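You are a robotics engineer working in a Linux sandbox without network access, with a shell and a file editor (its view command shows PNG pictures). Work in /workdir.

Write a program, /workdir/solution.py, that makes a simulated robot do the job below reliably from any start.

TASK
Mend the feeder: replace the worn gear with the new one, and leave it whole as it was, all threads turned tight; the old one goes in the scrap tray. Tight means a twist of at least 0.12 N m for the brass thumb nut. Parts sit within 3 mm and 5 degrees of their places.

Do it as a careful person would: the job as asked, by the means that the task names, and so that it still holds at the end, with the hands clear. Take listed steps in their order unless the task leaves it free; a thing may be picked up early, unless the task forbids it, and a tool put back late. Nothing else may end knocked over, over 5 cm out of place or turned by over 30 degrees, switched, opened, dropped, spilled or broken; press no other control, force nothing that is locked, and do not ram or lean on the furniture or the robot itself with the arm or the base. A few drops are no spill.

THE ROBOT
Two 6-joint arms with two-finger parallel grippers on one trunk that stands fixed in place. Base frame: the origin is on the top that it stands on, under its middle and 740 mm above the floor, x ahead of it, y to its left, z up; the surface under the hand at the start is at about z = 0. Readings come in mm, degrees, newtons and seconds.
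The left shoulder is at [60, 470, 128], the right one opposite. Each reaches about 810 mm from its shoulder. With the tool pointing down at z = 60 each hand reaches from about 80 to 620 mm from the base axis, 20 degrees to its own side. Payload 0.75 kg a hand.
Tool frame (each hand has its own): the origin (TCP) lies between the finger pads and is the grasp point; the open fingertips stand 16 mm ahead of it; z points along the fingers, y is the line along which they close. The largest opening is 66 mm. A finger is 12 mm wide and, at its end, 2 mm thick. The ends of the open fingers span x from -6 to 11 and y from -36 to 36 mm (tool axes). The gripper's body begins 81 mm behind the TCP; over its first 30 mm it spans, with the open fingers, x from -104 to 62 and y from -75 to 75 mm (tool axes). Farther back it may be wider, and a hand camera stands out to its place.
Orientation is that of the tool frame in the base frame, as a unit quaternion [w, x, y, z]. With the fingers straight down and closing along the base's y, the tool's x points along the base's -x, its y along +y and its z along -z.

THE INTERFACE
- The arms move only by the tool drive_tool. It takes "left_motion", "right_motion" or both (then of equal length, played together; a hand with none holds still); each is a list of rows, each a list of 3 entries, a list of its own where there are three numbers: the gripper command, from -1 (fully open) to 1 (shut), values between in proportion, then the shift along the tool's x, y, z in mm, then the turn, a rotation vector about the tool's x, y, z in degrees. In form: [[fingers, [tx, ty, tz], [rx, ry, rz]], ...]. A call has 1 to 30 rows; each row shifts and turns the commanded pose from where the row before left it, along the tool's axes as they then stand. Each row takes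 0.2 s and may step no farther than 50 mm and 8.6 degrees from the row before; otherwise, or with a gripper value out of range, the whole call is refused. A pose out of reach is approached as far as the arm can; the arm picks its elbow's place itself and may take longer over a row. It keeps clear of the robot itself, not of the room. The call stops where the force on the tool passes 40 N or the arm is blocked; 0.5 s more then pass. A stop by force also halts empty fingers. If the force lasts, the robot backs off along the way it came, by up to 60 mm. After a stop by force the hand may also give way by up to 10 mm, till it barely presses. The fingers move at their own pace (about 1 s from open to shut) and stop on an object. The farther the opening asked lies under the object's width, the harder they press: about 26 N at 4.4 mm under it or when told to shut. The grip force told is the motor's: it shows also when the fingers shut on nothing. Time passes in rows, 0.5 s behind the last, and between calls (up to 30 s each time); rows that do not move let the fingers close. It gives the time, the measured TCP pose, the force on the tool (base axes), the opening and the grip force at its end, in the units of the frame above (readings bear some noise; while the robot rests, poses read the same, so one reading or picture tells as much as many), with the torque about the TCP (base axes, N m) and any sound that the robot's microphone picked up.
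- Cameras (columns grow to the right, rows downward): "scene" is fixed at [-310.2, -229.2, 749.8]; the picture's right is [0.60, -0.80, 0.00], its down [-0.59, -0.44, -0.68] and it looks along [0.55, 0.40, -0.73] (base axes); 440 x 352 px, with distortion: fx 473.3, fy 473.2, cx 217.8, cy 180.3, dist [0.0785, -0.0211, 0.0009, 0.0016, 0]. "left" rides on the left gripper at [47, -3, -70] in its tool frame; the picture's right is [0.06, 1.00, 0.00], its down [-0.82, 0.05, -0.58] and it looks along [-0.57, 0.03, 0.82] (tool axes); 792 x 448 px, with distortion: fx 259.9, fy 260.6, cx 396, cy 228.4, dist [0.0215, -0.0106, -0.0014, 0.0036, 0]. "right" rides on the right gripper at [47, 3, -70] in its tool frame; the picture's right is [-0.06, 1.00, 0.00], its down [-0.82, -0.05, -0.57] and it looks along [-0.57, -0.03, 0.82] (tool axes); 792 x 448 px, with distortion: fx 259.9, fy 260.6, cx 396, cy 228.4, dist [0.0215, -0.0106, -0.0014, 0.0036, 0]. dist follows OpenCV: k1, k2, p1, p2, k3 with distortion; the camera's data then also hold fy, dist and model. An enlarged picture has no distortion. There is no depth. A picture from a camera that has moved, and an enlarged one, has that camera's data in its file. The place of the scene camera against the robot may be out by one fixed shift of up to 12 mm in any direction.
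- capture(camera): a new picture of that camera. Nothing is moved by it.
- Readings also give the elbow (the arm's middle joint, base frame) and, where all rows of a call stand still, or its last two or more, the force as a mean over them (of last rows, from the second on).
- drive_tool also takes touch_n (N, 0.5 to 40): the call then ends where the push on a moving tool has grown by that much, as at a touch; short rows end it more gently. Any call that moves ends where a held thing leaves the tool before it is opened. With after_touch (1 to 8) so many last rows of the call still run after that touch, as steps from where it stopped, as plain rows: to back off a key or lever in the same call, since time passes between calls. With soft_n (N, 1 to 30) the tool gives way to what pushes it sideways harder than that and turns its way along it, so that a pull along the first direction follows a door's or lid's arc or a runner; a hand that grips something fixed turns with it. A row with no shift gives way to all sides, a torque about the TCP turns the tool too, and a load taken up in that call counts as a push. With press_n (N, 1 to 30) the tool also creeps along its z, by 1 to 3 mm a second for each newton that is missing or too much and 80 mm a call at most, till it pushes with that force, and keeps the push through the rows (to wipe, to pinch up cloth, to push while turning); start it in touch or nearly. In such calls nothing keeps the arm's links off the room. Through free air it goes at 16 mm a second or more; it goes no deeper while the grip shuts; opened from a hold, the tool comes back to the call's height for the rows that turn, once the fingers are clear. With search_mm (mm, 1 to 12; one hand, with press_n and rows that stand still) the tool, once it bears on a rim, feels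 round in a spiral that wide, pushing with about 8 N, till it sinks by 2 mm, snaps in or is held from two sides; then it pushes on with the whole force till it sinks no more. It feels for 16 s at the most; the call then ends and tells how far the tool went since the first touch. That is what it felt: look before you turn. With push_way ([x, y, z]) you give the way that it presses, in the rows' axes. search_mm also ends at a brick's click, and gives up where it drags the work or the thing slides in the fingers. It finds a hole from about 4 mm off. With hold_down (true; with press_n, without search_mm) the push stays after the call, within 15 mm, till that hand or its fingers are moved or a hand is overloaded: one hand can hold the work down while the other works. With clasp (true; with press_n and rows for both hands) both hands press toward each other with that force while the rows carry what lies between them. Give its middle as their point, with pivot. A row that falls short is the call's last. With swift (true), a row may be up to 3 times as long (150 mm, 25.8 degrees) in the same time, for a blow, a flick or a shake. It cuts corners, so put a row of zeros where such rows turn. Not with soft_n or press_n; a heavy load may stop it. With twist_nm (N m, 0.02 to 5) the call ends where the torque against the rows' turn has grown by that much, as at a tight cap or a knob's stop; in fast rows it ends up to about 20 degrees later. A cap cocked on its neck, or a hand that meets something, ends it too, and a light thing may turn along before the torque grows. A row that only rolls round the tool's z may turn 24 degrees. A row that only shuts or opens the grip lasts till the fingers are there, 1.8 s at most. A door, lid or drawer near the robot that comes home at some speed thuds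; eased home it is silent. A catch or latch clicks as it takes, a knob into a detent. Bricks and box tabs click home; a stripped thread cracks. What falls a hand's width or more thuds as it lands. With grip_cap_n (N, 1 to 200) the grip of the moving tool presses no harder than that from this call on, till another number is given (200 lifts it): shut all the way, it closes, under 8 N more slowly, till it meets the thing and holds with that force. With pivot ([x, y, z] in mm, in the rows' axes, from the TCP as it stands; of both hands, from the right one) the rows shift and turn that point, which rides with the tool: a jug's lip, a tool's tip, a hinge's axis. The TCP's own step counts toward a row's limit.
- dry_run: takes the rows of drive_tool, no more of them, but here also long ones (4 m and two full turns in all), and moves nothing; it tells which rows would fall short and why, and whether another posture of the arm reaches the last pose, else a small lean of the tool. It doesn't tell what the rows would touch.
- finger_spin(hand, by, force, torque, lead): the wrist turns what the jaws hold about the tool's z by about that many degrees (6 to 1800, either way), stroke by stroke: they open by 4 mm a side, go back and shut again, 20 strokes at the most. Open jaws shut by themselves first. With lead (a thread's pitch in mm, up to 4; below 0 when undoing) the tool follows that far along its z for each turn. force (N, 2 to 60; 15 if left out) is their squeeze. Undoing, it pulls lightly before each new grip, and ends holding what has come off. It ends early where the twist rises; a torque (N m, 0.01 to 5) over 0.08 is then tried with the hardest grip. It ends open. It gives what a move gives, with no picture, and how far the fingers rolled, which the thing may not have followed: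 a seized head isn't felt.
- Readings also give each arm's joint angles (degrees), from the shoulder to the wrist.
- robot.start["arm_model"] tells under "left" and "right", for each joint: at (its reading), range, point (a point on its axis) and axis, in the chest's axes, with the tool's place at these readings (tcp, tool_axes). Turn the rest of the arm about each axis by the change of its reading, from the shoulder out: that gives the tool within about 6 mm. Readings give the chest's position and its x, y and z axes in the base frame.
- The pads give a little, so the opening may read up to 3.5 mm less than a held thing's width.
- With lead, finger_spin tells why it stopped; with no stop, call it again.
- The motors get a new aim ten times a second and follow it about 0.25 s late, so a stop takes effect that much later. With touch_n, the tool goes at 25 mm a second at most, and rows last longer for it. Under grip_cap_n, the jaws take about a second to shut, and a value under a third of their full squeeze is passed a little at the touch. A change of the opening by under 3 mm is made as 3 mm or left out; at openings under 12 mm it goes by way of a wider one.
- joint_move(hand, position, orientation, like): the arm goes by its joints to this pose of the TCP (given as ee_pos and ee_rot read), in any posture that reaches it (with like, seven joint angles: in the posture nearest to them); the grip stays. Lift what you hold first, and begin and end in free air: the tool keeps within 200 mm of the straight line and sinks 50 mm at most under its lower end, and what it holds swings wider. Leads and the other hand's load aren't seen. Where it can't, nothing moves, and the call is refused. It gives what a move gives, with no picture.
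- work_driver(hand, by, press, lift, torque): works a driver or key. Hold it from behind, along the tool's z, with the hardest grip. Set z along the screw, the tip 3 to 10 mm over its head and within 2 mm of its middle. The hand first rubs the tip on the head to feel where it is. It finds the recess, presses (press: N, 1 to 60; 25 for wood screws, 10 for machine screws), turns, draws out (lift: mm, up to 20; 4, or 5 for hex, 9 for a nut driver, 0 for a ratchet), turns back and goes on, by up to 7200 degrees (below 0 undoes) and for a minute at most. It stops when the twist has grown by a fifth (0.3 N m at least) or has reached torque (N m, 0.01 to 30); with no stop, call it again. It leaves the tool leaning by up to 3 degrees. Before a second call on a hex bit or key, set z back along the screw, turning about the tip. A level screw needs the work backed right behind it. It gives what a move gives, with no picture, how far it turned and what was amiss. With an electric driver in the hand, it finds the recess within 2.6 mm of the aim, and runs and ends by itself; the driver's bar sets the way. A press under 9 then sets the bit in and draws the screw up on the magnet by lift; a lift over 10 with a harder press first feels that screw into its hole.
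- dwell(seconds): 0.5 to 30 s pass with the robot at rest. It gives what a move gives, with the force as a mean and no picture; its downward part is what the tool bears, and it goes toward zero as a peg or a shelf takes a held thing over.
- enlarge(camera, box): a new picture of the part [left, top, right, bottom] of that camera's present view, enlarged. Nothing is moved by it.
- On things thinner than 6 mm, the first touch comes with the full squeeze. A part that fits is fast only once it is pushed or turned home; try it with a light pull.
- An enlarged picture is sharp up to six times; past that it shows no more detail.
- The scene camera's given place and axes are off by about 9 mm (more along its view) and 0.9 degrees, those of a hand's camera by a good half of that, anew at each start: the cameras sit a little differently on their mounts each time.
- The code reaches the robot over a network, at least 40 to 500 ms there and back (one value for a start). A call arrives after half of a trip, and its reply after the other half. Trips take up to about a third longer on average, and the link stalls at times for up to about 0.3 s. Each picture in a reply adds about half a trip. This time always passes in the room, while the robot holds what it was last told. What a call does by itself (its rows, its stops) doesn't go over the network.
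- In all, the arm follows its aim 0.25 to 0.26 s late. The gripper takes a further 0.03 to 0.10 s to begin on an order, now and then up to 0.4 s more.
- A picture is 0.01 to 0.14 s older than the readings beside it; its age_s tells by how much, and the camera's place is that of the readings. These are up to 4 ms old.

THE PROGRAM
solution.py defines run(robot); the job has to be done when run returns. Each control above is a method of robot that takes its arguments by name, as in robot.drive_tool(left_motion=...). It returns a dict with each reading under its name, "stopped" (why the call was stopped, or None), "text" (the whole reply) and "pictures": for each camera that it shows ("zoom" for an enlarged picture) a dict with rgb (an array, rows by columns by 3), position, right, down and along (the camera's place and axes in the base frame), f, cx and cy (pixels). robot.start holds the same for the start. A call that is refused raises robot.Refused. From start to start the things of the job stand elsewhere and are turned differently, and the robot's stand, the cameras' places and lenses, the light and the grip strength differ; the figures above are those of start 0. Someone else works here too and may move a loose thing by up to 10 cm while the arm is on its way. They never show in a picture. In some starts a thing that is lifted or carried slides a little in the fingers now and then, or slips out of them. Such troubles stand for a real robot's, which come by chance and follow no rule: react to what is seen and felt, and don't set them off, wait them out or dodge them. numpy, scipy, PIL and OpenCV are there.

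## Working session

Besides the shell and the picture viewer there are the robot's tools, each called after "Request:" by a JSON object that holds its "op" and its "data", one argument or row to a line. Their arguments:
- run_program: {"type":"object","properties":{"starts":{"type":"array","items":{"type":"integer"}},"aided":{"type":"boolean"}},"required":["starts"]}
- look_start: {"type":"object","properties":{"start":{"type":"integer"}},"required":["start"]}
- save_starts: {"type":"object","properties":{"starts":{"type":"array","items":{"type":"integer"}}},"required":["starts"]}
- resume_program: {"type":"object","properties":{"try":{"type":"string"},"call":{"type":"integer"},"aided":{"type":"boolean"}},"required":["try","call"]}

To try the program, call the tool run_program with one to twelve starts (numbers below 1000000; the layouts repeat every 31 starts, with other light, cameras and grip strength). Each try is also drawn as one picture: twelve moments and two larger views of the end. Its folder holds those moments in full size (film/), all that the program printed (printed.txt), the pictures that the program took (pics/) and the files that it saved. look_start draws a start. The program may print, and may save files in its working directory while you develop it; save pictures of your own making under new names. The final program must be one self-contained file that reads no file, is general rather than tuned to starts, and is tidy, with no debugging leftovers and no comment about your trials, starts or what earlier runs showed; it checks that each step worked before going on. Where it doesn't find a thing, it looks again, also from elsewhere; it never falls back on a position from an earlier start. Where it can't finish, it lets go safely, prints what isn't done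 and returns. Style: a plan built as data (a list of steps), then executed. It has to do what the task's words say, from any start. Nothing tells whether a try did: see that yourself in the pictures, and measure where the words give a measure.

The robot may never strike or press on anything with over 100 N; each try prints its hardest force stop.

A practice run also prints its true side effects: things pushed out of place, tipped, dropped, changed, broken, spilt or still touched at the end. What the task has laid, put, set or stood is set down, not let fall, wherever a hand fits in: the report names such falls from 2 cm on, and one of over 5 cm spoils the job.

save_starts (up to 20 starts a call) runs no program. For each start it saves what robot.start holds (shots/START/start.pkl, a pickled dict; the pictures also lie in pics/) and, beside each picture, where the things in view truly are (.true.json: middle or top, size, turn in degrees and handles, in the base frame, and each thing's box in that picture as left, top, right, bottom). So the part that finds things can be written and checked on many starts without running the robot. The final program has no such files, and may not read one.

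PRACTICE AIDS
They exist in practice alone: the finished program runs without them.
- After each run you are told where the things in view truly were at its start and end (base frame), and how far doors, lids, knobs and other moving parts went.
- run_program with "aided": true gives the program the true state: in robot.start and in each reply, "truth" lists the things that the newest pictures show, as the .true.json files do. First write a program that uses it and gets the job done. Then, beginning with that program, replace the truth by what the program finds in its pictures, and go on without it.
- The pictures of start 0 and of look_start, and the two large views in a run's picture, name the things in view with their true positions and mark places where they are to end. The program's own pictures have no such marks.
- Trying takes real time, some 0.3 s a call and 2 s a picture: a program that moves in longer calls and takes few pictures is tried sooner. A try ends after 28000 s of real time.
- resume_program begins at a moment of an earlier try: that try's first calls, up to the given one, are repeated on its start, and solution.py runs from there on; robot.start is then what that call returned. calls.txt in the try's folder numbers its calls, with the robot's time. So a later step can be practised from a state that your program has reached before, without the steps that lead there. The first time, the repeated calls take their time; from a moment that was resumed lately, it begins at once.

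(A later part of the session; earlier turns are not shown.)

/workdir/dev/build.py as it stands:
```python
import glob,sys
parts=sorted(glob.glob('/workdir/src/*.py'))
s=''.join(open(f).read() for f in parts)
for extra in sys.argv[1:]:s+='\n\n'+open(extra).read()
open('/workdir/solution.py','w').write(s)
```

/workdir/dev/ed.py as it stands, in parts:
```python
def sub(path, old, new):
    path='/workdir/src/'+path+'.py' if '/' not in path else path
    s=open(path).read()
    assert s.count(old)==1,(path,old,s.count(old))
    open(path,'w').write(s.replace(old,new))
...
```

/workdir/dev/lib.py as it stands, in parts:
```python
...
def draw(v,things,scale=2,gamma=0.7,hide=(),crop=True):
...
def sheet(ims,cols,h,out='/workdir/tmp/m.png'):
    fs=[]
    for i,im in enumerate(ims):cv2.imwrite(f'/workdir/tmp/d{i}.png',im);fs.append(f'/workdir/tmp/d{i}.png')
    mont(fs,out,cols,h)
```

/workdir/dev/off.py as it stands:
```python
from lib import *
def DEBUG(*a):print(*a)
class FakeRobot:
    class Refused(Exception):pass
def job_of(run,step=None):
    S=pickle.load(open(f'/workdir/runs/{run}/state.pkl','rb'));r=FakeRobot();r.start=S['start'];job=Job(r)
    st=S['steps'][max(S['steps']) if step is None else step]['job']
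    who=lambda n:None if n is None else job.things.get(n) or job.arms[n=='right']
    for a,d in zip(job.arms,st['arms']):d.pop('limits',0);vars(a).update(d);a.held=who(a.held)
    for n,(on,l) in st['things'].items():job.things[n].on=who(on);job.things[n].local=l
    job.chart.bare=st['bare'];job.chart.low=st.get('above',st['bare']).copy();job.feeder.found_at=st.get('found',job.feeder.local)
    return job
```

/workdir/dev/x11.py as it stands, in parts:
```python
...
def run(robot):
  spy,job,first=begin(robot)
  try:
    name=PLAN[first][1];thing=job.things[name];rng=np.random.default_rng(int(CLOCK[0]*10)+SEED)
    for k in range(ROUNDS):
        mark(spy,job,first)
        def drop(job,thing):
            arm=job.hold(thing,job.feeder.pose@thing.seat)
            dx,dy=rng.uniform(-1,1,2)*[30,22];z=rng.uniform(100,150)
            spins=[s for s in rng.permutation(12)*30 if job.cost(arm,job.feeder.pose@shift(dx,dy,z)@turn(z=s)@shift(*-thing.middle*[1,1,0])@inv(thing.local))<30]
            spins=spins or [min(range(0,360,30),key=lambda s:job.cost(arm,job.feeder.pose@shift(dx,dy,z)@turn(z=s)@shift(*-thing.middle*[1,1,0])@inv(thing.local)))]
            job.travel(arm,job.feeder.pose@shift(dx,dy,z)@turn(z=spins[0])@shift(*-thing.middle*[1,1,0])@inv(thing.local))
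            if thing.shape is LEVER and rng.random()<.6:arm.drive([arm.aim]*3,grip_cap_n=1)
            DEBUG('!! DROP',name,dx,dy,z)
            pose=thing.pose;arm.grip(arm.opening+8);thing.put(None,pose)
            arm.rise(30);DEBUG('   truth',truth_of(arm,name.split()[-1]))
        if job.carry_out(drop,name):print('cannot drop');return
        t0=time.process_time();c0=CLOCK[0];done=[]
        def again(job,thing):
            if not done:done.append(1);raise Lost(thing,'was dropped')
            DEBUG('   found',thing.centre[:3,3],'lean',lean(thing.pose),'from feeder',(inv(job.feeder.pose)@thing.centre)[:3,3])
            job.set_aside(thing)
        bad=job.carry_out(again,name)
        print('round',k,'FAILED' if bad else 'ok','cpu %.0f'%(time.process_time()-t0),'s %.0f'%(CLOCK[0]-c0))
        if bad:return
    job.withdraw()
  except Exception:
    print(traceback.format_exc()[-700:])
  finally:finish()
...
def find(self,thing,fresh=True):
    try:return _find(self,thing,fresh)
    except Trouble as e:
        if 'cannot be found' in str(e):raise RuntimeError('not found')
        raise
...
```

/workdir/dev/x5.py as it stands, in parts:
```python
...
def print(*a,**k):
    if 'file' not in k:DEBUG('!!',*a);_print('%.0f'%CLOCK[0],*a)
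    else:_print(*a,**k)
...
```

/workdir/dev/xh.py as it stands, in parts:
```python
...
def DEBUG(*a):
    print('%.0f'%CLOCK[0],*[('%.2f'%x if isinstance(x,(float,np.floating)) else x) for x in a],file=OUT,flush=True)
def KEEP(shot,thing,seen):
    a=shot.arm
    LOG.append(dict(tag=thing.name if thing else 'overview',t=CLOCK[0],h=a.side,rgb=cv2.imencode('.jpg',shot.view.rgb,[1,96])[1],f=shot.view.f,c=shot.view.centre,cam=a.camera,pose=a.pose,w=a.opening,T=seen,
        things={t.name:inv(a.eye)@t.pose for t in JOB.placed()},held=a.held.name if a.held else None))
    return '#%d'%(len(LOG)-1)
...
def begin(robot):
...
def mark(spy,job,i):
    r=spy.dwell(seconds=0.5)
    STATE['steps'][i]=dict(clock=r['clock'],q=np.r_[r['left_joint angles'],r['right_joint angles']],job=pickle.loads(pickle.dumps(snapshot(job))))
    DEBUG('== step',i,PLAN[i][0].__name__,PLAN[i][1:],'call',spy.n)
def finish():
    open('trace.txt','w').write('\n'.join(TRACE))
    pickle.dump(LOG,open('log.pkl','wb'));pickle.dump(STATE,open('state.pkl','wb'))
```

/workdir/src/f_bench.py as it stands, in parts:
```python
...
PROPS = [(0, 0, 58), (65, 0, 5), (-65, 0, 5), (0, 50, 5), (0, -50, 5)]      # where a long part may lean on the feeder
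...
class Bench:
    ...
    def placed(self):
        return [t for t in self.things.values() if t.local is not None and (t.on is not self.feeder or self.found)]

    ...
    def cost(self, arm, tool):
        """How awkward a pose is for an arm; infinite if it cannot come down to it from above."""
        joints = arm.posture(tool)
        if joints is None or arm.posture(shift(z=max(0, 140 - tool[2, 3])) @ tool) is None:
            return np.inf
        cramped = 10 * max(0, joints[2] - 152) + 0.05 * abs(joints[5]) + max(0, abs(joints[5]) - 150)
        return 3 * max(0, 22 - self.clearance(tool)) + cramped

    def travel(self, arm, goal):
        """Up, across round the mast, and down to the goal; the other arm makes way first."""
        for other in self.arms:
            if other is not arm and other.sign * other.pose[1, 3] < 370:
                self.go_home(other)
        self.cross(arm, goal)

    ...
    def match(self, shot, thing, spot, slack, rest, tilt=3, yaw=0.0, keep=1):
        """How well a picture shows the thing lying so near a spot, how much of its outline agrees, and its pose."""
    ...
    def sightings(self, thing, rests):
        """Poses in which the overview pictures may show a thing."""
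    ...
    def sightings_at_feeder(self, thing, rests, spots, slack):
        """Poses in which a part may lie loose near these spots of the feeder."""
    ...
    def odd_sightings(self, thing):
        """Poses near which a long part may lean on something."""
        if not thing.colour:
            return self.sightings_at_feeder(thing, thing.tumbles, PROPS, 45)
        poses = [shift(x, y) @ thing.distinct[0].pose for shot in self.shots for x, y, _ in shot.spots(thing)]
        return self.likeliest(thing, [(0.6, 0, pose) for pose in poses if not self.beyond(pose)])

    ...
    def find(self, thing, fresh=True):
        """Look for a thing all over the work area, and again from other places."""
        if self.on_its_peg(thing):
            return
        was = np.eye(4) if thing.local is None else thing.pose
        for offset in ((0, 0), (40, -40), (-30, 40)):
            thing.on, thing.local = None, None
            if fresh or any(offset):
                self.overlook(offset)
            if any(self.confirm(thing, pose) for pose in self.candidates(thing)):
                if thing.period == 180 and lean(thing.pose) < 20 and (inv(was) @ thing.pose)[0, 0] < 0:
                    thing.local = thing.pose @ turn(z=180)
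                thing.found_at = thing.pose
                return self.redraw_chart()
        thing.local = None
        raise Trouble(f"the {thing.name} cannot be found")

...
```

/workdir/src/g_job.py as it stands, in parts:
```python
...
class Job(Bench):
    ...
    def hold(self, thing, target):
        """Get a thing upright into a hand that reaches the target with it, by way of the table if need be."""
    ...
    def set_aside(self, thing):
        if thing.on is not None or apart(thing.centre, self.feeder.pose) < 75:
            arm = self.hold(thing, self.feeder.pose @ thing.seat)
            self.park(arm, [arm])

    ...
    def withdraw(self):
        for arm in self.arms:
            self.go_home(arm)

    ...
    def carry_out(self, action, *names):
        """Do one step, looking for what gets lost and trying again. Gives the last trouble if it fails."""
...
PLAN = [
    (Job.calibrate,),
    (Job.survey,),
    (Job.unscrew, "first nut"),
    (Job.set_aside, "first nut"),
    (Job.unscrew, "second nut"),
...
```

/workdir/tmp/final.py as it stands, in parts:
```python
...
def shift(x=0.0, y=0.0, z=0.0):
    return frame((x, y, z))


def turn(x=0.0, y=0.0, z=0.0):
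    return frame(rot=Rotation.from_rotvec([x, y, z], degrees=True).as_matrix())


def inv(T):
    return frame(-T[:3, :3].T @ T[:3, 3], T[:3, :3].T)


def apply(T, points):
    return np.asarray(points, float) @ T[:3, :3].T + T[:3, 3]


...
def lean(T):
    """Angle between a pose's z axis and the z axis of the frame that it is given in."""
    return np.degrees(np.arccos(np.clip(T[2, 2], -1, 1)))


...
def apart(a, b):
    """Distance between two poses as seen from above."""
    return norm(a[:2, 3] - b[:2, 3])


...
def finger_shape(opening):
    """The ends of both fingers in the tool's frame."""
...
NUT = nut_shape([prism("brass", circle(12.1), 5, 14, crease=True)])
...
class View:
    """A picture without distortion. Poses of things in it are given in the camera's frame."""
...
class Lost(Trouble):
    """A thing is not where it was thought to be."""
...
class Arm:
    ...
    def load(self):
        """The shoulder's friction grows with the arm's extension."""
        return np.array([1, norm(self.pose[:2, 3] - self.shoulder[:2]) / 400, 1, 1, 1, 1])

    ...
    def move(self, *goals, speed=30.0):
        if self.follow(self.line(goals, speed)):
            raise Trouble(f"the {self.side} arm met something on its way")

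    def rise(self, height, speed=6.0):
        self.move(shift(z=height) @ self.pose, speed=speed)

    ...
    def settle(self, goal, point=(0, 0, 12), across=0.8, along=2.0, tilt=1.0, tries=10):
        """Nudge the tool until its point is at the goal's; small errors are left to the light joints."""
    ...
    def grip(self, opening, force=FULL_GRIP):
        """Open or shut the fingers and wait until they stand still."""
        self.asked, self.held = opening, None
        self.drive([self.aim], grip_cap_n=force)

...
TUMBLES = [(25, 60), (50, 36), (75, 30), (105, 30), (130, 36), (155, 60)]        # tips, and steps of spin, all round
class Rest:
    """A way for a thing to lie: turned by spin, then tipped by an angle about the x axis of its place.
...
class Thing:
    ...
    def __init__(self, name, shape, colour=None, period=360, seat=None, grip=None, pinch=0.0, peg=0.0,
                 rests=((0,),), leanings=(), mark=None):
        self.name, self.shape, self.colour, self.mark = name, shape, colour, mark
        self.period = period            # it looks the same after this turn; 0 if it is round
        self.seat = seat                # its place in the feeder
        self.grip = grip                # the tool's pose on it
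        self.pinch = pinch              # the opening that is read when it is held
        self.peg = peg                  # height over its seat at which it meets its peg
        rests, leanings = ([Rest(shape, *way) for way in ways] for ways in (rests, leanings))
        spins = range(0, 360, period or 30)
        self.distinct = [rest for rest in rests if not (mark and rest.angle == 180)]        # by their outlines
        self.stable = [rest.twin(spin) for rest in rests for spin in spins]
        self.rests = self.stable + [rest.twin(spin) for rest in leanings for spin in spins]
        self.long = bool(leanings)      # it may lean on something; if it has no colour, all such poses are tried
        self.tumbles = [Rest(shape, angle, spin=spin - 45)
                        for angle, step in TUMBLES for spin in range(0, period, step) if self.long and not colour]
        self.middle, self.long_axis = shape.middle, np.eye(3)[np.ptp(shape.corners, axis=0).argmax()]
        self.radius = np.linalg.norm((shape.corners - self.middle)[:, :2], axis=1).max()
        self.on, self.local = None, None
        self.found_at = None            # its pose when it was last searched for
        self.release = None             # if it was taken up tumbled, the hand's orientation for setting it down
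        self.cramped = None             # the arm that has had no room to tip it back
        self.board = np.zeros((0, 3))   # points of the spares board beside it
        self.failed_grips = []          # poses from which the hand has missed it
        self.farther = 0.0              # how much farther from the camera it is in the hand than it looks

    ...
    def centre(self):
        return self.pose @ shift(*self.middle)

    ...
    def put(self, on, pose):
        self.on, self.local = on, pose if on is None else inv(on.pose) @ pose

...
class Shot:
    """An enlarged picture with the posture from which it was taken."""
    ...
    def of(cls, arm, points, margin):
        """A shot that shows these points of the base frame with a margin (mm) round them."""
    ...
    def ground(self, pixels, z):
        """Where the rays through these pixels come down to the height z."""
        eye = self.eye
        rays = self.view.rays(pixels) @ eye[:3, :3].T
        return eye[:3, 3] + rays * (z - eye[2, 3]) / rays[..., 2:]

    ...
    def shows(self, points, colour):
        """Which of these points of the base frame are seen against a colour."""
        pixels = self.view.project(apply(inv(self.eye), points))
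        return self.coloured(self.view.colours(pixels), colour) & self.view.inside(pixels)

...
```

View /workdir/tmp/m.png

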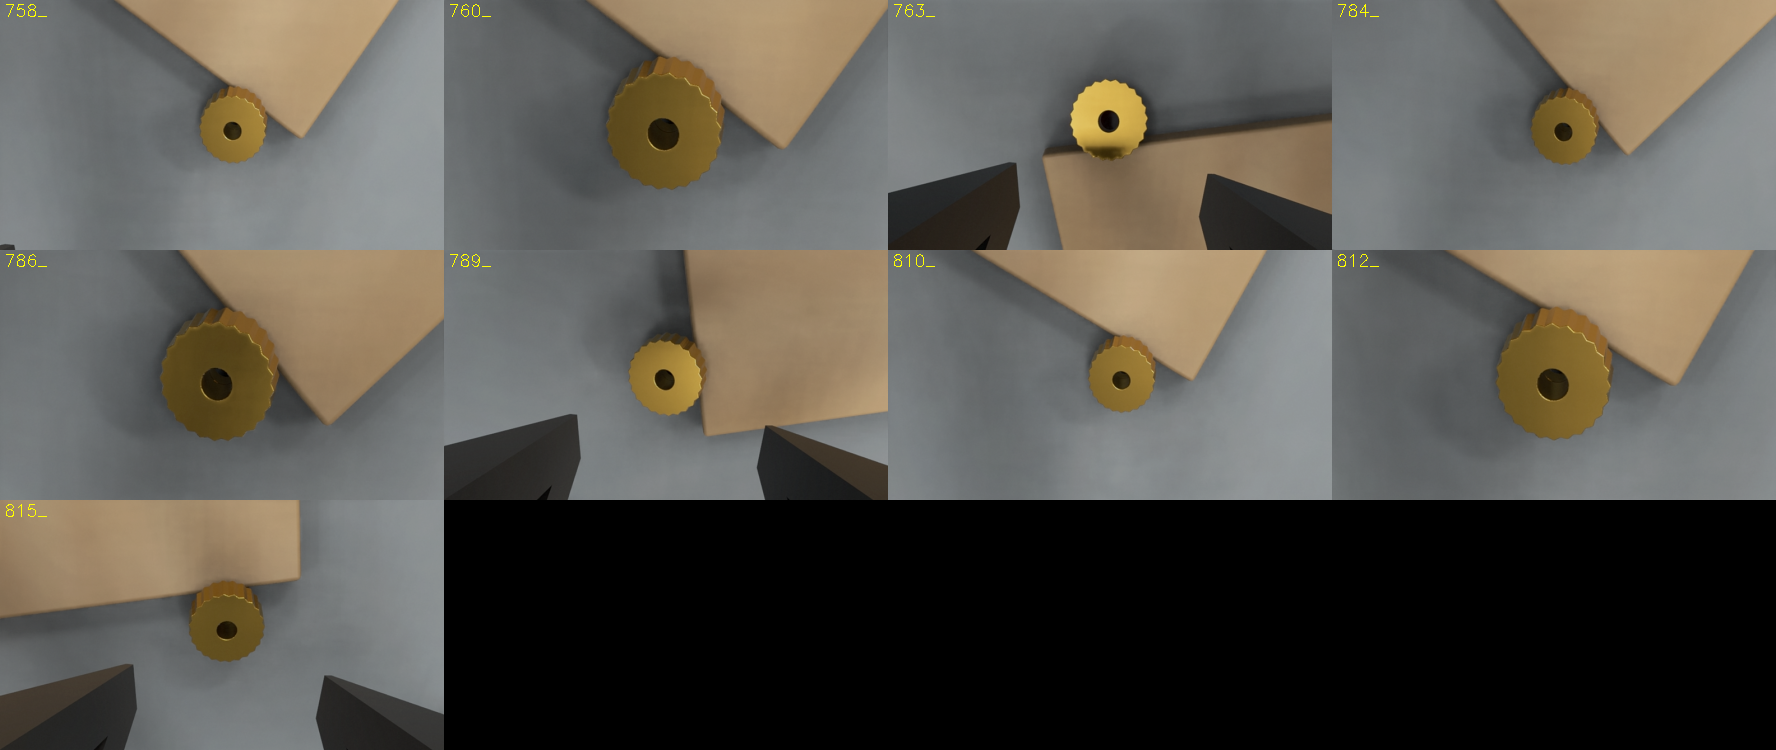

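```bash
cd /workdir/dev; cat > t40.py <<'E'
from off import *
import time
def pic(run,n):
    d=json.load(open(f'/workdir/runs/{run}/pics/{n:03d}_zoom.json'));d['rgb']=cv2.imread(f'/workdir/runs/{run}/pics/{n:03d}_zoom.png')[:,:,::-1].copy();return View(d)
class PS(Shot):
    def __init__(s,v,arm):s.view=v;s.arm=arm;s._eye=v.pose;s.fingers=finger_shape(66)
    eye=property(lambda s:s._eye)
if __name__=='__main__':
  job=job_of('044_start74',1)
  for t in job.things.values():t.on=None;t.local=None
  th=job.things['second nut'];arm=job.arms[0]
  tumbles=[Rest(NUT,a) for a in (20,65,115,140,160)]
  ims=[]
  for n in (758,760,763,784,786,789,810,812,815):
    shot=PS(pic('062_start116',n),arm)
    job.scenery=lambda shot,leave_out=():[]
    hsv=cv2.cvtColor(shot.view.rgb,cv2.COLOR_RGB2HSV);m=(hsv[...,1]>150)&(hsv[...,0]>15)&(hsv[...,0]<35)
    px=np.argwhere(m).mean(0)[::-1];spot=shot.ground(px,9)*[1,1,0]
    t=time.time()
    res=[(r.angle,)+job.match(shot,th,spot,12,r,3,0,3) for r in th.distinct]
    t1=time.time()
    res+=[(r.angle,)+job.match(shot,th,spot,12,r,12,0,2) for r in tumbles]
    print(n,spot,'%.1f %.1f'%(t1-t,time.time()-t1))
    for a,s,l,p in res:print('   ',a,'%.2f %.0f'%(s,l),apply(p,th.middle),'lean %.0f'%lean(p),p[:3,2])
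    b=max(res,key=lambda r:r[2]);ims.append(draw(shot.view,[(NUT,inv(shot.eye)@b[3])]))
  sheet(ims,5,300)
E
python3 t40.py
```

```text
758 [153.29 140.79   0.  ] 0.4 0.6
    0 0.66 59 [152.47 142.08  13.45] lean 2 [-0.03 -0.01  1.  ]
    43 0.58 35 [152.88 140.05  12.69] lean 42 [-0.12  0.66  0.74]
    90 0.51 3 [156.61 141.76  15.13] lean 90 [-0.99 -0.11  0.01]
    20 0.94 192 [152.99 142.11  11.42] lean 14 [-0.09 -0.22  0.97]
    65 0.50 0 [152.38 137.85  10.17] lean 63 [0.1  0.89 0.45]
    115 0.44 -26 [153.33 140.53   7.64] lean 117 [ 0.06 -0.89 -0.45]
    140 0.58 34 [152.74 142.92  15.54] lean 144 [ 0.02 -0.59 -0.81]
    160 0.75 116 [152.59 140.88  15.73] lean 167 [ 0.06  0.22 -0.97]
760 [152.91 141.64   0.  ] 0.5 0.7
    0 0.47 -13 [152.44 142.73  12.56] lean 1 [-0.02 -0.    1.  ]
    43 0.37 -56 [152.65 140.61  11.29] lean 42 [0.02 0.67 0.74]
    90 0.29 -76 [153.01 138.13  12.81] lean 90 [-0.17  0.98  0.01]
    20 0.64 59 [152.95 142.95  11.27] lean 15 [-0.11 -0.23  0.97]
    65 0.42 -34 [152.44 138.89  11.71] lean 65 [0.05 0.9  0.43]
    115 0.32 -80 [153.3  142.05  12.51] lean 114 [-0.3  -0.87 -0.4 ]
    140 0.36 -66 [152.29 143.7   15.46] lean 143 [ 0.16 -0.59 -0.79]
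    160 0.46 -21 [152.35 141.66  16.01] lean 164 [ 0.14  0.23 -0.96]
763 [151.95 131.95   0.  ] 0.4 0.6
    0 0.55 21 [151.83 131.55   8.77] lean 1 [-0.01 -0.02  1.  ]
    43 0.55 24 [152.04 133.63   7.42] lean 42 [ 0.04 -0.67  0.74]
    90 0.45 -10 [149.   134.35  13.42] lean 90 [ 0.62 -0.78  0.  ]
    20 0.85 128 [152.32 132.12  10.9 ] lean 19 [-0.19 -0.27  0.95]
    65 0.45 -20 [152.91 133.06   9.45] lean 52 [-0.47 -0.64  0.61]
    115 0.40 -43 [149.58 129.91  14.62] lean 120 [ 0.72  0.48 -0.5 ]
    140 0.47 -13 [150.8  131.99  11.28] lean 147 [ 0.54  0.01 -0.84]
    160 0.71 68 [151.44 130.93  14.44] lean 162 [ 0.22  0.22 -0.95]
784 [152.19 139.96   0.  ] 0.4 0.6
    0 0.64 53 [151.12 141.25  14.06] lean 2 [-0.03 -0.01  1.  ]
    43 0.59 38 [151.87 139.17  12.51] lean 42 [-0.18  0.65  0.74]
    90 0.48 -6 [155.55 140.79  14.39] lean 90 [-0.99 -0.15 -0.  ]
    20 0.92 179 [151.76 141.26  11.65] lean 14 [-0.09 -0.22  0.97]
    65 0.52 7 [152.1  137.43  12.57] lean 65 [-0.17  0.89  0.42]
    115 0.39 -49 [151.79 140.04   9.88] lean 115 [ 0.24 -0.87 -0.42]
    140 0.58 35 [151.25 142.04  15.93] lean 144 [ 0.11 -0.57 -0.81]
    160 0.77 122 [151.31 140.18  16.4 ] lean 167 [ 0.09  0.21 -0.97]
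786 [151.74 140.65   0.  ] 0.5 0.7
    0 0.39 -43 [151.62 139.48   5.59] lean 1 [ 0.   -0.02  1.  ]
    43 0.36 -63 [151.4  139.8   12.35] lean 42 [0.   0.67 0.74]
    90 0.28 -50 [155.28 141.38  14.35] lean 89 [-0.99 -0.17  0.01]
    20 0.63 54 [151.7  141.78  10.78] lean 14 [-0.1  -0.23  0.97]
    65 0.37 -52 [152.26 138.35  12.99] lean 64 [-0.26  0.86  0.43]
    115 0.32 -81 [151.64 140.94  10.  ] lean 115 [ 0.05 -0.9  -0.42]
    140 0.37 -62 [151.02 142.51  14.66] lean 143 [ 0.17 -0.58 -0.8 ]
    160 0.46 -20 [151.17 140.54  15.3 ] lean 165 [ 0.11  0.23 -0.97]
789 [149.81 139.13   0.  ] 0.4 0.6
    0 0.55 19 [149.07 139.3    8.97] lean 4 [-0.02 -0.07  1.  ]
    43 0.57 30 [149.95 138.89  11.66] lean 43 [-0.53  0.43  0.74]
    90 0.41 -31 [150.18 136.49  13.47] lean 89 [-0.41  0.91  0.01]
    20 0.94 185 [148.83 140.48  11.18] lean 14 [-0.09 -0.22  0.97]
    65 0.46 -17 [150.69 136.81  11.42] lean 66 [-0.48  0.78  0.4 ]
    115 0.40 -44 [149.67 139.35   8.33] lean 114 [ 0.56 -0.73 -0.4 ]
    140 0.41 -39 [150.72 136.97  12.79] lean 141 [-0.29  0.55 -0.78]
    160 0.41 -36 [149.61 138.33  10.91] lean 169 [ 0.18  0.05 -0.98]
810 [154.49 140.42   0.  ] 0.4 0.6
    0 0.70 78 [153.92 141.91  13.9 ] lean 2 [-0.03 -0.02  1.  ]
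    43 0.59 37 [154.15 139.71  12.53] lean 42 [-0.    0.67  0.74]
    90 0.49 -3 [158.15 140.35  14.52] lean 90 [-0.99  0.12  0.  ]
    20 0.95 189 [154.23 141.86  11.8 ] lean 13 [-0.07 -0.22  0.97]
    65 0.52 10 [153.58 137.43  10.1 ] lean 64 [0.13 0.89 0.43]
    115 0.42 -38 [154.36 140.78  11.38] lean 113 [ 0.01 -0.92 -0.38]
    140 0.57 32 [153.71 142.73  16.05] lean 143 [ 0.13 -0.59 -0.8 ]
    160 0.78 128 [153.89 140.73  16.54] lean 167 [ 0.07  0.22 -0.97]
812 [153.72 141.3    0.  ] 0.5 0.7
    0 0.41 -37 [153.28 142.19  11.69] lean 1 [-0.   -0.01  1.  ]
    43 0.40 -45 [153.66 140.15  10.48] lean 41 [-0.02  0.66  0.75]
    90 0.32 -39 [157.69 141.1   14.04] lean 90 [-1.    0.08  0.  ]
    20 0.62 50 [153.94 142.51  11.01] lean 15 [-0.12 -0.23  0.97]
    65 0.41 -36 [153.15 138.51  11.45] lean 65 [0.09 0.9  0.43]
    115 0.33 -76 [154.07 141.19   9.33] lean 114 [-0.21 -0.89 -0.41]
    140 0.38 -59 [153.58 143.12  13.99] lean 143 [ 0.01 -0.6  -0.8 ]
    160 0.47 -13 [153.29 141.32  15.74] lean 164 [ 0.13  0.24 -0.96]
815 [157.24 141.67   0.  ] 0.4 0.6
    0 0.62 47 [157.73 142.84  11.49] lean 0 [-0.01 -0.    1.  ]
    43 0.51 4 [158.49 141.45  12.29] lean 42 [-0.4   0.53  0.74]
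    90 0.48 -8 [156.79 140.31  15.95] lean 89 [0.3  0.95 0.02]
    20 0.88 159 [157.83 143.23  11.65] lean 14 [-0.09 -0.23  0.97]
    65 0.39 -48 [156.   140.93  11.93] lean 57 [0.55 0.63 0.55]
    115 0.40 -47 [159.65 145.44  17.7 ] lean 117 [-0.53 -0.72 -0.45]
    140 0.47 -13 [156.52 143.78  15.35] lean 140 [ 0.37 -0.52 -0.77]
    160 0.71 99 [157.26 142.15  16.95] lean 164 [ 0.15  0.23 -0.96]
```

```bash
cd /workdir; cat src/b_shape.py src/a_geom.py | head -230
```

```text
# ---------------------------------------------------------------- shapes of the things

# Each material with the colours in which it may show; "rest" is whatever lies behind.
COLOURS = {
    "rest": [(130, 137, 143), (215, 175, 125)],
    "black": [(50, 50, 55)],
    "finger": [(28, 26, 25)],
    "teal": [(35, 115, 110)],
    "orange": [(200, 95, 50)],
    "red": [(175, 45, 42)],
    "wood": [(215, 175, 125)],
    "grey": [(85, 85, 88), (175, 175, 180)],
    "worn": [(60, 55, 52), (140, 132, 125)],
    "steel": [(70, 70, 70), (200, 200, 200)],
    "white": [(215, 212, 205)],
    "brass": [(150, 110, 30), (255, 250, 215)],
    "hole": [(35, 24, 10)],
}
MATERIALS = list(COLOURS)
PALEST = {"teal": 0.25, "red": 0.3, "wood": 0.4, "orange": 0.55}       # the least share of its tint that a colour shows


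def circle(radius, x=0.0, y=0.0, n=32):
    a = (np.arange(n) + 0.5) * 2 * np.pi / n
    return np.c_[x + radius * np.cos(a), y + radius * np.sin(a)]


def oblong(x0, x1, y0, y1, corner=0.0, n=3):
    """Outline of a rectangle whose corners are rounded in n straight pieces."""
    if corner <= 0:
        return np.array([[x1, y1], [x0, y1], [x0, y0], [x1, y0]], float)
    centres = oblong(x0 + corner, x1 - corner, y0 + corner, y1 - corner)
    return np.array([c + corner * np.array([np.cos(a), np.sin(a)]) for k, c in enumerate(centres)
                     for a in (k + np.arange(n + 1) / n) * np.pi / 2])


class Solid:
    """A convex solid between two anticlockwise outlines, grown by a rounding radius."""

    def __init__(self, material, low, high, rounding=0.0, weight=1.0, crease=False, foot=True):
        self.material = MATERIALS.index(material)
        self.low, self.high, self.rounding = low, high, rounding
        self.weight, self.crease, self.foot = weight, crease, foot
        following = np.roll(low, -1, 0), np.roll(high, -1, 0)
        self.sides = unit(np.cross(following[0] - high, following[1] - low))
        self.up = unit(np.cross(high, following[1]).sum(0))
        self.normals = np.vstack([self.sides, self.up, -self.up])
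        self.offsets = (self.normals @ np.vstack([low, high]).T).max(1) + 0.8 * rounding

    def edges(self):
        """Each edge as its two ends, its two faces' normals, and whether it shows as a crease."""
        for i, side in enumerate(self.sides):
            k = (i + 1) % len(self.sides)
            yield self.high[i], self.high[k], side, self.up, self.crease
            yield self.low[i], self.high[i], side, self.sides[i - 1], False
            if self.foot:
                yield self.low[i], self.low[k], side, -self.up, self.crease


def prism(material, outline, z0, z1, pose=np.eye(4), **options):
    low, high = (apply(pose, np.c_[outline, np.full(len(outline), z)]) for z in (z0, z1))
    return Solid(material, low, high, **options)


def block(material, x0, x1, y0, y1, z0, z1, r=0.0, **options):
    return prism(material, oblong(x0 + r, x1 - r, y0 + r, y1 - r), z0 + r, z1 - r, rounding=r, **options)


def cone(material, r0, r1, z0, z1, x=0.0, y=0.0, n=16, **options):
    low, high = (np.c_[circle(r, x, y, n), np.full(n, z)] for r, z in ((r0, z0), (r1, z1)))
    return Solid(material, low, high, **options)


class Shape:
    """A rigid thing: solids, the rims of its bores as (x, y, z, radius, up or down), and points along all edges."""

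    def __init__(self, solids, bores=(), spacing=1.0):
        self.solids = solids
        rows = []
        for index, solid in enumerate(solids):
            for a, b, n0, n1, crease in solid.edges() if solid.weight else ():
                count = max(1, round(norm(b - a) / spacing))
                rows += [np.r_[a + (b - a) * (k + 0.5) / count, unit(b - a), n0, n1,
                               solid.rounding, solid.weight, solid.material, index, crease]
                         for k in range(count)]
        for x, y, z, radius, way in bores:
            rows += [np.r_[x + radius * c, y + radius * s, z, -s, c, 0, -c, -s, 0, 0, 0, way,
                           0, 1, solids[0].material, -1, 2] for c, s in circle(1, n=24)]
        rows = np.array(rows)
        for index, solid in enumerate(solids):
            buried = (rows[:, :3] @ solid.normals.T < solid.offsets + 0.01).all(1)
            rows = rows[~(buried & (rows[:, 14] == solid.material) & (rows[:, 15] != index) & (rows[:, 16] != 2))]
        self.points, self.tangents, self.n0, self.n1 = np.split(rows[:, :12], 4, axis=1)
        self.rounding, self.weight = rows[:, 12], rows[:, 13]
        self.material, self.index, self.kind = rows[:, 14:].astype(int).T
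        self.corners = np.vstack([np.vstack([s.low, s.high]) for s in solids])
        self.size = np.ptp(self.corners, axis=0).max()
        self.middle = (self.corners.min(0) + self.corners.max(0)) / 2
        self.bound = np.linalg.norm(self.corners - self.middle, axis=1).max() + 2

    def distance(self, points):
        """How far at least all the points stay outside the shape."""
        return min((points @ solid.normals.T - solid.offsets).max(1).min() for solid in self.solids)

    def hit(self, eye, rays):
        """Depth and material at which rays from the eye first meet the shape (inf and 0 for a miss)."""
        depth, material = np.full(len(rays), np.inf), np.zeros(len(rays), int)
        if np.linalg.norm(np.cross(unit(rays), self.middle - eye), axis=1).min(initial=np.inf) > self.bound:
            return depth, material
        for solid in self.solids:
            slope = rays @ solid.normals.T
            slope[np.abs(slope) < 1e-9] = 1e-9
            t = (solid.offsets - solid.normals @ eye) / slope
            enter, leave = np.where(slope < 0, t, 0).max(1), np.where(slope > 0, t, np.inf).min(1)
            nearer = (enter < leave) & (enter < depth)
            depth[nearer], material[nearer] = enter[nearer], solid.material
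        return depth, material


def rim(x0, x1, y0, y1, z, spacing=15):
    """Points round a level rectangle."""
    corners = oblong(x0, x1, y0, y1)
    sides = zip(corners, np.roll(corners, 1, 0))
    points = np.vstack([np.linspace(a, b, int(norm(b - a) / spacing) + 2) for a, b in sides])
    return np.c_[points, np.full(len(points), z)]


def lying(shape, orientation):
    """The pose in which a shape, so turned, lies with its middle over the origin."""
    pose = frame(rot=orientation[:3, :3]) @ shift(*-shape.middle)
    return shift(z=-apply(pose, shape.corners)[:, 2].min()) @ pose


def joined(shapes):
    """One shape from (shape, pose) pairs."""
    return Shape([Solid(MATERIALS[s.material], apply(T, s.low), apply(T, s.high), s.rounding, s.weight,
                        s.crease, s.foot) for shape, T in shapes for s in shape.solids], spacing=2)
from contextlib import suppress
from copy import copy
from functools import lru_cache

import cv2
import numpy as np
from scipy.ndimage import label, minimum_filter1d
from scipy.spatial.distance import cdist
from scipy.spatial.transform import Rotation
DEBUG = print


# ---------------------------------------------------------------- geometry (mm, degrees)

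def frame(pos=(0, 0, 0), rot=None):
    T = np.eye(4)
    T[:3, 3] = pos
    if rot is not None:
        T[:3, :3] = rot
    return T


def shift(x=0.0, y=0.0, z=0.0):
    return frame((x, y, z))


def turn(x=0.0, y=0.0, z=0.0):
    return frame(rot=Rotation.from_rotvec([x, y, z], degrees=True).as_matrix())


def inv(T):
    return frame(-T[:3, :3].T @ T[:3, 3], T[:3, :3].T)


def apply(T, points):
    return np.asarray(points, float) @ T[:3, :3].T + T[:3, 3]


def rotvec(T):
    return Rotation.from_matrix(T[:3, :3]).as_rotvec(degrees=True)


def twist(T):
    """A small pose as six numbers: shift, then turn."""
    return np.r_[T[:3, 3], rotvec(T)]


def untwist(v):
    return shift(*v[:3]) @ turn(*v[3:])


def heading(T):
    return np.degrees(np.arctan2(T[1, 0], T[0, 0]))


def level(T, z):
    return shift(T[0, 3], T[1, 3], z) @ turn(z=heading(T))


def lean(T):
    """Angle between a pose's z axis and the z axis of the frame that it is given in."""
    return np.degrees(np.arccos(np.clip(T[2, 2], -1, 1)))


def wrap(angle, period=360.0):
    return (angle + period / 2) % period - period / 2


def unit(v):
    return v / (np.linalg.norm(v, axis=-1, keepdims=True) + 1e-12)


def norm(v):
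    return float(np.linalg.norm(v))


def apart(a, b):
    """Distance between two poses as seen from above."""
    return norm(a[:2, 3] - b[:2, 3])


DOWN = turn(y=180)


def plumb(tool):
    """The nearest pose of a tool that points straight down."""
    return level(tool @ DOWN, tool[2, 3]) @ DOWN
```

```bash
cd /workdir; grep -h "identify .*\(nut\|gear\)" runs/04[0-9]*/debug.txt runs/05*/debug.txt runs/06*/debug.txt 2>/dev/null | python3 -c "
import sys,re,collections
d=collections.defaultdict(list)
for l in sys.stdin:
    name=' '.join(l.split()[2:4]);a=[float(x) for x in re.search(r'\[(.*?)\]',l).group(1).split()]
    n=len(a)//2;ln=float(l.split(']')[2].split()[0])
    d[name.replace('first ','').replace('second ',''),round(ln/45)*45].append(a[0])
for k,v in sorted(d.items()):print(k,len(v),sorted(v))
"; grep -n "tumbles\|TUMBLES" src/*.py
```

```text
('new gear', 0) 54 [0.0, 0.0, 0.03, 0.81, 0.9, 0.91, 0.93, 0.95, 0.96, 0.97, 0.98, 0.98, 0.98, 0.98, 0.98, 0.98, 0.98, 0.99, 0.99, 0.99, 0.99, 0.99, 0.99, 0.99, 1.0, 1.0, 1.0, 1.0, 1.0, 1.0, 1.0, 1.0, 1.0, 1.0, 1.0, 1.0, 1.0, 1.0, 1.0, 1.0, 1.0, 1.0, 1.0, 1.0, 1.0, 1.0, 1.0, 1.0, 1.0, 1.0, 1.0, 1.0, 1.0, 1.0]
('new gear', 90) 22 [0.26, 0.27, 0.28, 0.3, 0.3, 0.31, 0.33, 0.35, 0.35, 0.37, 0.38, 0.4, 0.41, 0.43, 0.44, 0.44, 0.46, 0.5, 0.56, 0.83, 0.85, 0.86]
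('nut', 0) 21 [0.26, 0.3, 0.47, 0.67, 0.7, 0.77, 0.8, 0.82, 0.83, 0.83, 0.83, 0.84, 0.84, 0.85, 0.85, 0.86, 0.87, 0.9, 0.91, 0.91, 0.91]
('nut', 45) 12 [0.29, 0.33, 0.34, 0.34, 0.34, 0.34, 0.35, 0.37, 0.55, 0.65, 0.82, 0.83]
('nut', 90) 15 [0.31, 0.31, 0.31, 0.35, 0.37, 0.39, 0.41, 0.42, 0.47, 0.5, 0.52, 0.55, 0.86, 0.92, 0.99]
src/e_see.py:6:TUMBLES = [(25, 60), (50, 36), (75, 30), (105, 30), (130, 36), (155, 60)]        # tips, and steps of spin, all round
src/e_see.py:57:        self.tumbles = [Rest(shape, angle, spin=spin - 45)
src/e_see.py:58:                        for angle, step in TUMBLES for spin in range(0, period, step) if self.long and not colour]
src/f_bench.py:325:            return self.sightings_at_feeder(thing, thing.tumbles, PROPS, 45)
src/f_bench.py:376:        matches += [self.match(shot, thing, thing.spot, slack / 2, rest, 12, yaw, 2) for rest in thing.tumbles]
```

```bash
cd /workdir; rm -rf tmp/src_ctx13a; cp -r src tmp/src_ctx13a; PYTHONPATH=dev python3 - <<'E'
from ed import *
sub('e_see','''                        for angle, step in TUMBLES for spin in range(0, period, step) if self.long and not colour]
''','''                        for angle, step in TUMBLES for spin in range(0, period or 1, step)
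                        if not colour and angle < rests[-1].angle]
''')
sub('e_see','''        self.long = bool(leanings)      # it may lean on something; if it has no colour, all such poses are tried
''','''        self.long = bool(leanings)      # it often comes to lean on something
''')
sub('f_bench','''        matches += [self.match(shot, thing, thing.spot, slack / 2, rest, 12, yaw, 2) for rest in thing.tumbles]
''','''        tumbled = [self.match(shot, thing, thing.spot, slack / 2, rest, 12, yaw, 2) for rest in thing.tumbles]
        plain = max(length for _, length, _ in matches)         # a round part leans only if that fits much better
        matches += [match for match in tumbled if thing.long or match[0] > 0.75 and match[1] > 1.4 * plain]
''')
sub('f_bench','''        """Poses near which a long part may lean on something."""
        if not thing.colour:
''','''        """Poses near which a part may lean on something."""
        if not thing.period:
            return self.sightings(thing, thing.tumbles[:3]) + self.sightings_at_feeder(thing, thing.tumbles, PROPS, 45)
        if not thing.colour:
''')
E
ls shots | head -3; cat shots/0/pics/000_scene.true.json | head -c 2500; grep -n "def lower" -A28 src/d_arm.py
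```

```text
0
1
10
{"time_s": 0.0, "things": [{"name": "filament feeder", "centre": [137.0, 63.0, 46.0], "size": [110.0, 90.0, 92.0], "yaw": -133.0, "tilt": 0, "foot_top_z": [0.0, 92.0], "box": [201, 199, 259, 263]}, {"name": "new gear", "centre": [195.0, 219.0, 7.0], "size": [16.0, 16.0, 14.0], "yaw": -144.0, "tilt": 0, "foot_top_z": [0.0, 14.0], "box": [180, 175, 188, 185]}, {"name": "idler lever", "centre": [120.0, 58.0, 68.0], "size": [22.0, 70.0, 20.0], "yaw": -133.0, "tilt": 0, "foot_top_z": [58.0, 78.0], "box": [207, 215, 246, 232]}, {"name": "feeder cover", "centre": [137.0, 63.0, 89.0], "size": [86.0, 30.0, 18.0], "yaw": -133.0, "tilt": 0, "foot_top_z": [80.0, 98.0], "box": [218, 192, 242, 230]}, {"name": "brass thumb nut", "centre": [161.0, 88.0, 93.0], "size": [25.0, 25.0, 14.0], "yaw": -133.0, "tilt": 0, "foot_top_z": [86.0, 100.0], "box": [219, 184, 233, 197]}, {"name": "brass thumb nut", "centre": [113.0, 37.0, 93.0], "size": [25.0, 25.0, 14.0], "yaw": -133.0, "tilt": 0, "foot_top_z": [86.0, 100.0], "box": [227, 214, 241, 228]}, {"name": "scrap tray", "top": [149.0, -116.0, 4.0], "size": [100.0, 80.0], "yaw": -88.0}, {"name": "feeder leaflet", "centre": [392.0, 122.0, 133.0], "size": [420.0, 193.0, 265.0], "yaw": -108.0, "tilt": 0, "foot_top_z": [0.0, 265.0], "box": [186, -1, 390, 231]}, {"name": "scrap tray", "centre": [149.0, -116.0, 11.0], "size": [110.0, 90.0, 22.0], "yaw": -88.0, "tilt": 0, "foot_top_z": [0.0, 22.0], "box": [277, 244, 356, 315]}, {"name": "spares board", "centre": [77.0, 272.0, 8.0], "size": [150.0, 130.0, 15.0], "yaw": -100.0, "tilt": 0, "foot_top_z": [0.0, 15.0], "box": [78, 175, 155, 246]}]}213:    def lower(self, depth, force=5.0, step=2.0):
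214-        """Go down by that depth, or until something bears the hand with that force. True at a touch."""
215-        floor, free, short = self.pose[2, 3] - depth, None, 0.0
216-        while self.pose[2, 3] > floor:
217-            height = self.pose[2, 3]
218-            if self.nod(step) if depth < 12 else self.follow(self.line([shift(z=-step) @ self.pose], step)):
219-                return True
220-            sunk = height - self.pose[2, 3]
221-            short = max(0.0, short + step - sunk) if sunk < step / 2 else 0.0
222-            free = min(self.push, 6.0) if free is None else free
223-            DEBUG("    lower", self.pose[:3, 3], self.push)
224-            if (short > 0 and self.push > max(free, 2.0) + force) or self.push > free + 3 * force or short > 14:
225-                return True
226-        return False
227-
228-    def ease(self):
229-        """Take back the load that the joints have taken up since the tool was last settled in free air."""
230-        self.drive([self.joints + self.sag] * 2)
231-        self.slack = np.zeros(6)
232-
233-    def settle(self, goal, point=(0, 0, 12), across=0.8, along=2.0, tilt=1.0, tries=10):
234-        """Nudge the tool until its point is at the goal's; small errors are left to the light joints."""
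235-        start = self.aim - self.joints
236-        for attempt in range(tries + 1):
237-            pose, jacobian = self.forward(self.joints + self.bias)
238-            miss = self.gap(goal @ shift(*point), pose @ shift(*point))
239-            good = norm(miss[:2]) < across and abs(miss[2]) < along and norm(miss[3:]) < tilt
240-            blocked = (np.abs(self.aim - self.joints - start) > 2 * self.play + 1.0).any()
241-            if good or blocked or attempt == tries:
```

```bash
cd /workdir; cat > dev/x12.py <<'E'
# dev only: prop a round part on the board's edge again and again, and recover it
def truth_of(arm,key):
    r=arm.robot.capture(camera=arm.side)
    return [(t['centre'],t['yaw'],t['tilt']) for t in r.get('truth',[]) if key in t['name'] and 'centre' in t]
def run(robot):
  spy,job,first=begin(robot)
  try:
    name=PLAN[first][1];thing=job.things[name];rng=np.random.default_rng(int(CLOCK[0]*10)+SEED)
    b=[t for t in spy.capture(camera='scene')['truth'] if 'board' in t['name']][0];B=shift(*b['centre'][:2])@turn(z=b['yaw']);hx,hy=np.array(b['size'][:2])/2
    DEBUG('board',b)
    for k in range(ROUNDS):
        mark(spy,job,first)
        def drop(job,thing):
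            arm=job.hold(thing,job.feeder.pose@thing.seat)
            opts=[]
            for yaw,h,w in((0,hx,hy),(90,hy,hx),(180,hx,hy),(270,hy,hx)):
                for s in rng.uniform(-.6,.6,4)*w:
                    E=B@turn(z=yaw)@shift(h,s)
                    if min(apart(E,t.centre)-t.radius for t in job.placed() if t.on is None)<45:continue
                    for spin in range(0,360,30):
                        tool=E@turn(z=spin)@shift(z=10)@inv(thing.local)
                        if abs(tool[:3,1]@E[:3,1])>.9:opts.append((job.cost(arm,tool)+rng.uniform(0,15),E,spin))
            c,E,spin=min(opts,key=lambda o:o[0])
            job.travel(arm,E@turn(z=spin)@shift(z=40)@inv(thing.local))
            shot=Shot.of(arm,[E[:3,3]],45);xs=np.arange(-25,25,.25);es=[]
            for y in(-32,32):
                w=shot.shows(apply(E,np.c_[xs,0*xs+y,0*xs+9])[None],'wood')[0]
                if w.any() and not w[-1]:es.append(xs[w].max())
            d=rng.uniform(*((8.5,11) if thing.shape is NUT else (1,6.5)))
            DEBUG('!! PROP',name,c,E[:2,3],es,d,KEEP(shot,None,None))
            E=E@shift(np.mean(es or [0])+d)
            goal=E@turn(z=spin)@shift(z=6 if thing.shape is NUT else 11)@inv(thing.local)
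            arm.move(shift(z=8)@goal,speed=8);arm.settle(shift(z=3)@goal,across=.7,along=1.5)
            pose=thing.pose;arm.grip(arm.opening+10);thing.put(None,pose)
            arm.rise(40);DEBUG('   truth',truth_of(arm,name.split()[-1]))
        if job.carry_out(drop,name):print('cannot drop');return
        t0=time.process_time();c0=CLOCK[0];done=[]
        def again(job,thing):
            if not done:done.append(1);raise Lost(thing,'was dropped')
            DEBUG('   found',thing.centre[:3,3],'lean',lean(thing.pose),'from feeder',(inv(job.feeder.pose)@thing.centre)[:3,3])
            job.hold(thing,job.feeder.pose@thing.seat)
        bad=job.carry_out(again,name)
        print('round',k,'FAILED' if bad else 'ok','cpu %.0f'%(time.process_time()-t0),'s %.0f'%(CLOCK[0]-c0))
        if bad:return
    job.set_aside(thing);job.withdraw()
  except Exception:
    print(traceback.format_exc()[-700:])
  finally:finish()
SEED=4;ROUNDS=6
_find=Job.find
def find(self,thing,fresh=True):
    try:return _find(self,thing,fresh)
    except Trouble as e:
        if 'cannot be found' in str(e):raise RuntimeError('not found')
        raise
Job.find=find
E
python3 dev/build.py dev/xh.py dev/x12.py; grep "== step" runs/044_start74/debug.txt; grep "== step" runs/044_start80/debug.txt
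```

```text
2 == step 0 calibrate () call 1
37 == step 1 survey () call 21
122 == step 2 unscrew ('first nut',) call 51
247 == step 3 set_aside ('first nut',) call 128
267 == step 4 unscrew ('second nut',) call 141
365 == step 5 set_aside ('second nut',) call 197
387 == step 6 set_aside ('cover',) call 211
424 == step 7 set_aside ('lever',) call 237
472 == step 8 scrap ('worn gear',) call 272
515 == step 9 fit ('new gear',) call 301
574 == step 10 fit ('lever',) call 347
626 == step 11 fit ('cover',) call 391
692 == step 12 start_nut ('first nut',) call 445
781 == step 13 screw_down ('first nut',) call 514
887 == step 14 start_nut ('second nut',) call 576
971 == step 15 screw_down ('second nut',) call 639
1067 == step 16 straighten ('cover',) call 693
1068 == step 17 withdraw () call 694
2 == step 0 calibrate () call 1
33 == step 1 survey () call 21
106 == step 2 unscrew ('first nut',) call 51
202 == step 3 set_aside ('first nut',) call 118
220 == step 4 unscrew ('second nut',) call 130
311 == step 5 set_aside ('second nut',) call 193
330 == step 6 set_aside ('cover',) call 207
365 == step 7 set_aside ('lever',) call 236
399 == step 8 scrap ('worn gear',) call 264
471 == step 9 fit ('new gear',) call 318
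525 == step 10 fit ('lever',) call 372
597 == step 11 fit ('cover',) call 453
634 == step 12 start_nut ('first nut',) call 490
694 == step 13 screw_down ('first nut',) call 538
774 == step 14 start_nut ('second nut',) call 587
844 == step 15 screw_down ('second nut',) call 647
932 == step 16 straighten ('cover',) call 698
933 == step 17 withdraw () call 699
```

Request:
{"op": "resume_program", "data": {
  "try": "044_start74",
  "call": 128,
  "aided": true
}}

```text
start 74: the program ran to its end; ended at 1437 s after 539 calls; force stops 1, the hardest at 40 N; side effects: none; picture: runs/063_start74/film.png
truly, at the start (base frame, mm): filament feeder middle [209.0, 31.0, 46.0], turned -63.0 degrees; new gear middle [138.0, 230.0, 16.0], turned 102.0 degrees; idler lever middle [208.0, 14.0, 68.0], turned -63.0 degrees; feeder cover middle [209.0, 31.0, 89.0], turned -63.0 degrees; brass thumb nut middle [193.0, 62.0, 93.0], turned -63.0 degrees; brass thumb nut middle [225.0, 0.0, 93.0], turned -63.0 degrees; worn gear middle [209.0, 31.0, 65.0], turned -63.0 degrees; scrap tray top [167.0, -121.0, 4.0], turned -71.0 degrees; feeder leaflet middle [396.0, 133.0, 133.0], turned -89.0 degrees; spares board middle [154.0, 252.0, 8.0], turned -126.0 degrees; scrap tray middle [167.0, -121.0, 11.0], turned -71.0 degrees
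truly, at the end (base frame, mm): filament feeder middle [209.0, 31.0, 46.0], turned -63.0 degrees; new gear middle [141.0, 225.0, 16.0], turned 103.0 degrees; idler lever middle [208.0, 14.0, 68.0], turned -63.0 degrees; feeder cover middle [209.0, 31.0, 89.0], turned -63.0 degrees; brass thumb nut middle [193.0, 63.0, 93.0], turned -63.0 degrees; brass thumb nut middle [101.0, 132.0, 7.0], turned 95.0 degrees; worn gear middle [209.0, 31.0, 65.0], turned -63.0 degrees; scrap tray top [167.0, -121.0, 4.0], turned -71.0 degrees; spares board middle [157.0, 247.0, 8.0], turned -125.0 degrees; feeder leaflet middle [396.0, 133.0, 133.0], turned -89.0 degrees; scrap tray middle [167.0, -121.0, 11.0], turned -71.0 degrees
resume /workdir/runs/044_start74/state.pkl 3 0.0
Trouble: the first nut was dropped.
round 0 ok cpu 14 s 76
Trouble: the first nut was dropped.
Trouble: the first nut is not to be seen.
Trouble: the first nut is not to be seen.
Trouble: the first nut is not to be seen.
round 1 ok cpu 46 s 232
Trouble: the first nut was dropped.
Trouble: the first nut is not to be seen.
Trouble: the first nut is not to be seen.
round 2 ok cpu 111 s 246
Trouble: the first nut was dropped.
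round 3 ok cpu 20 s 78
Trouble: the first nut was dropped.
Trouble: the first nut is not to be seen.
Trouble: the first nut is not to be seen.
Trouble: the first nut is not to be seen.
Trouble: the first nut is not to be seen.
round 4 ok cpu 121 s 356
Trouble: the first nut was dropped.
round 5 ok cpu 15 s 72
```

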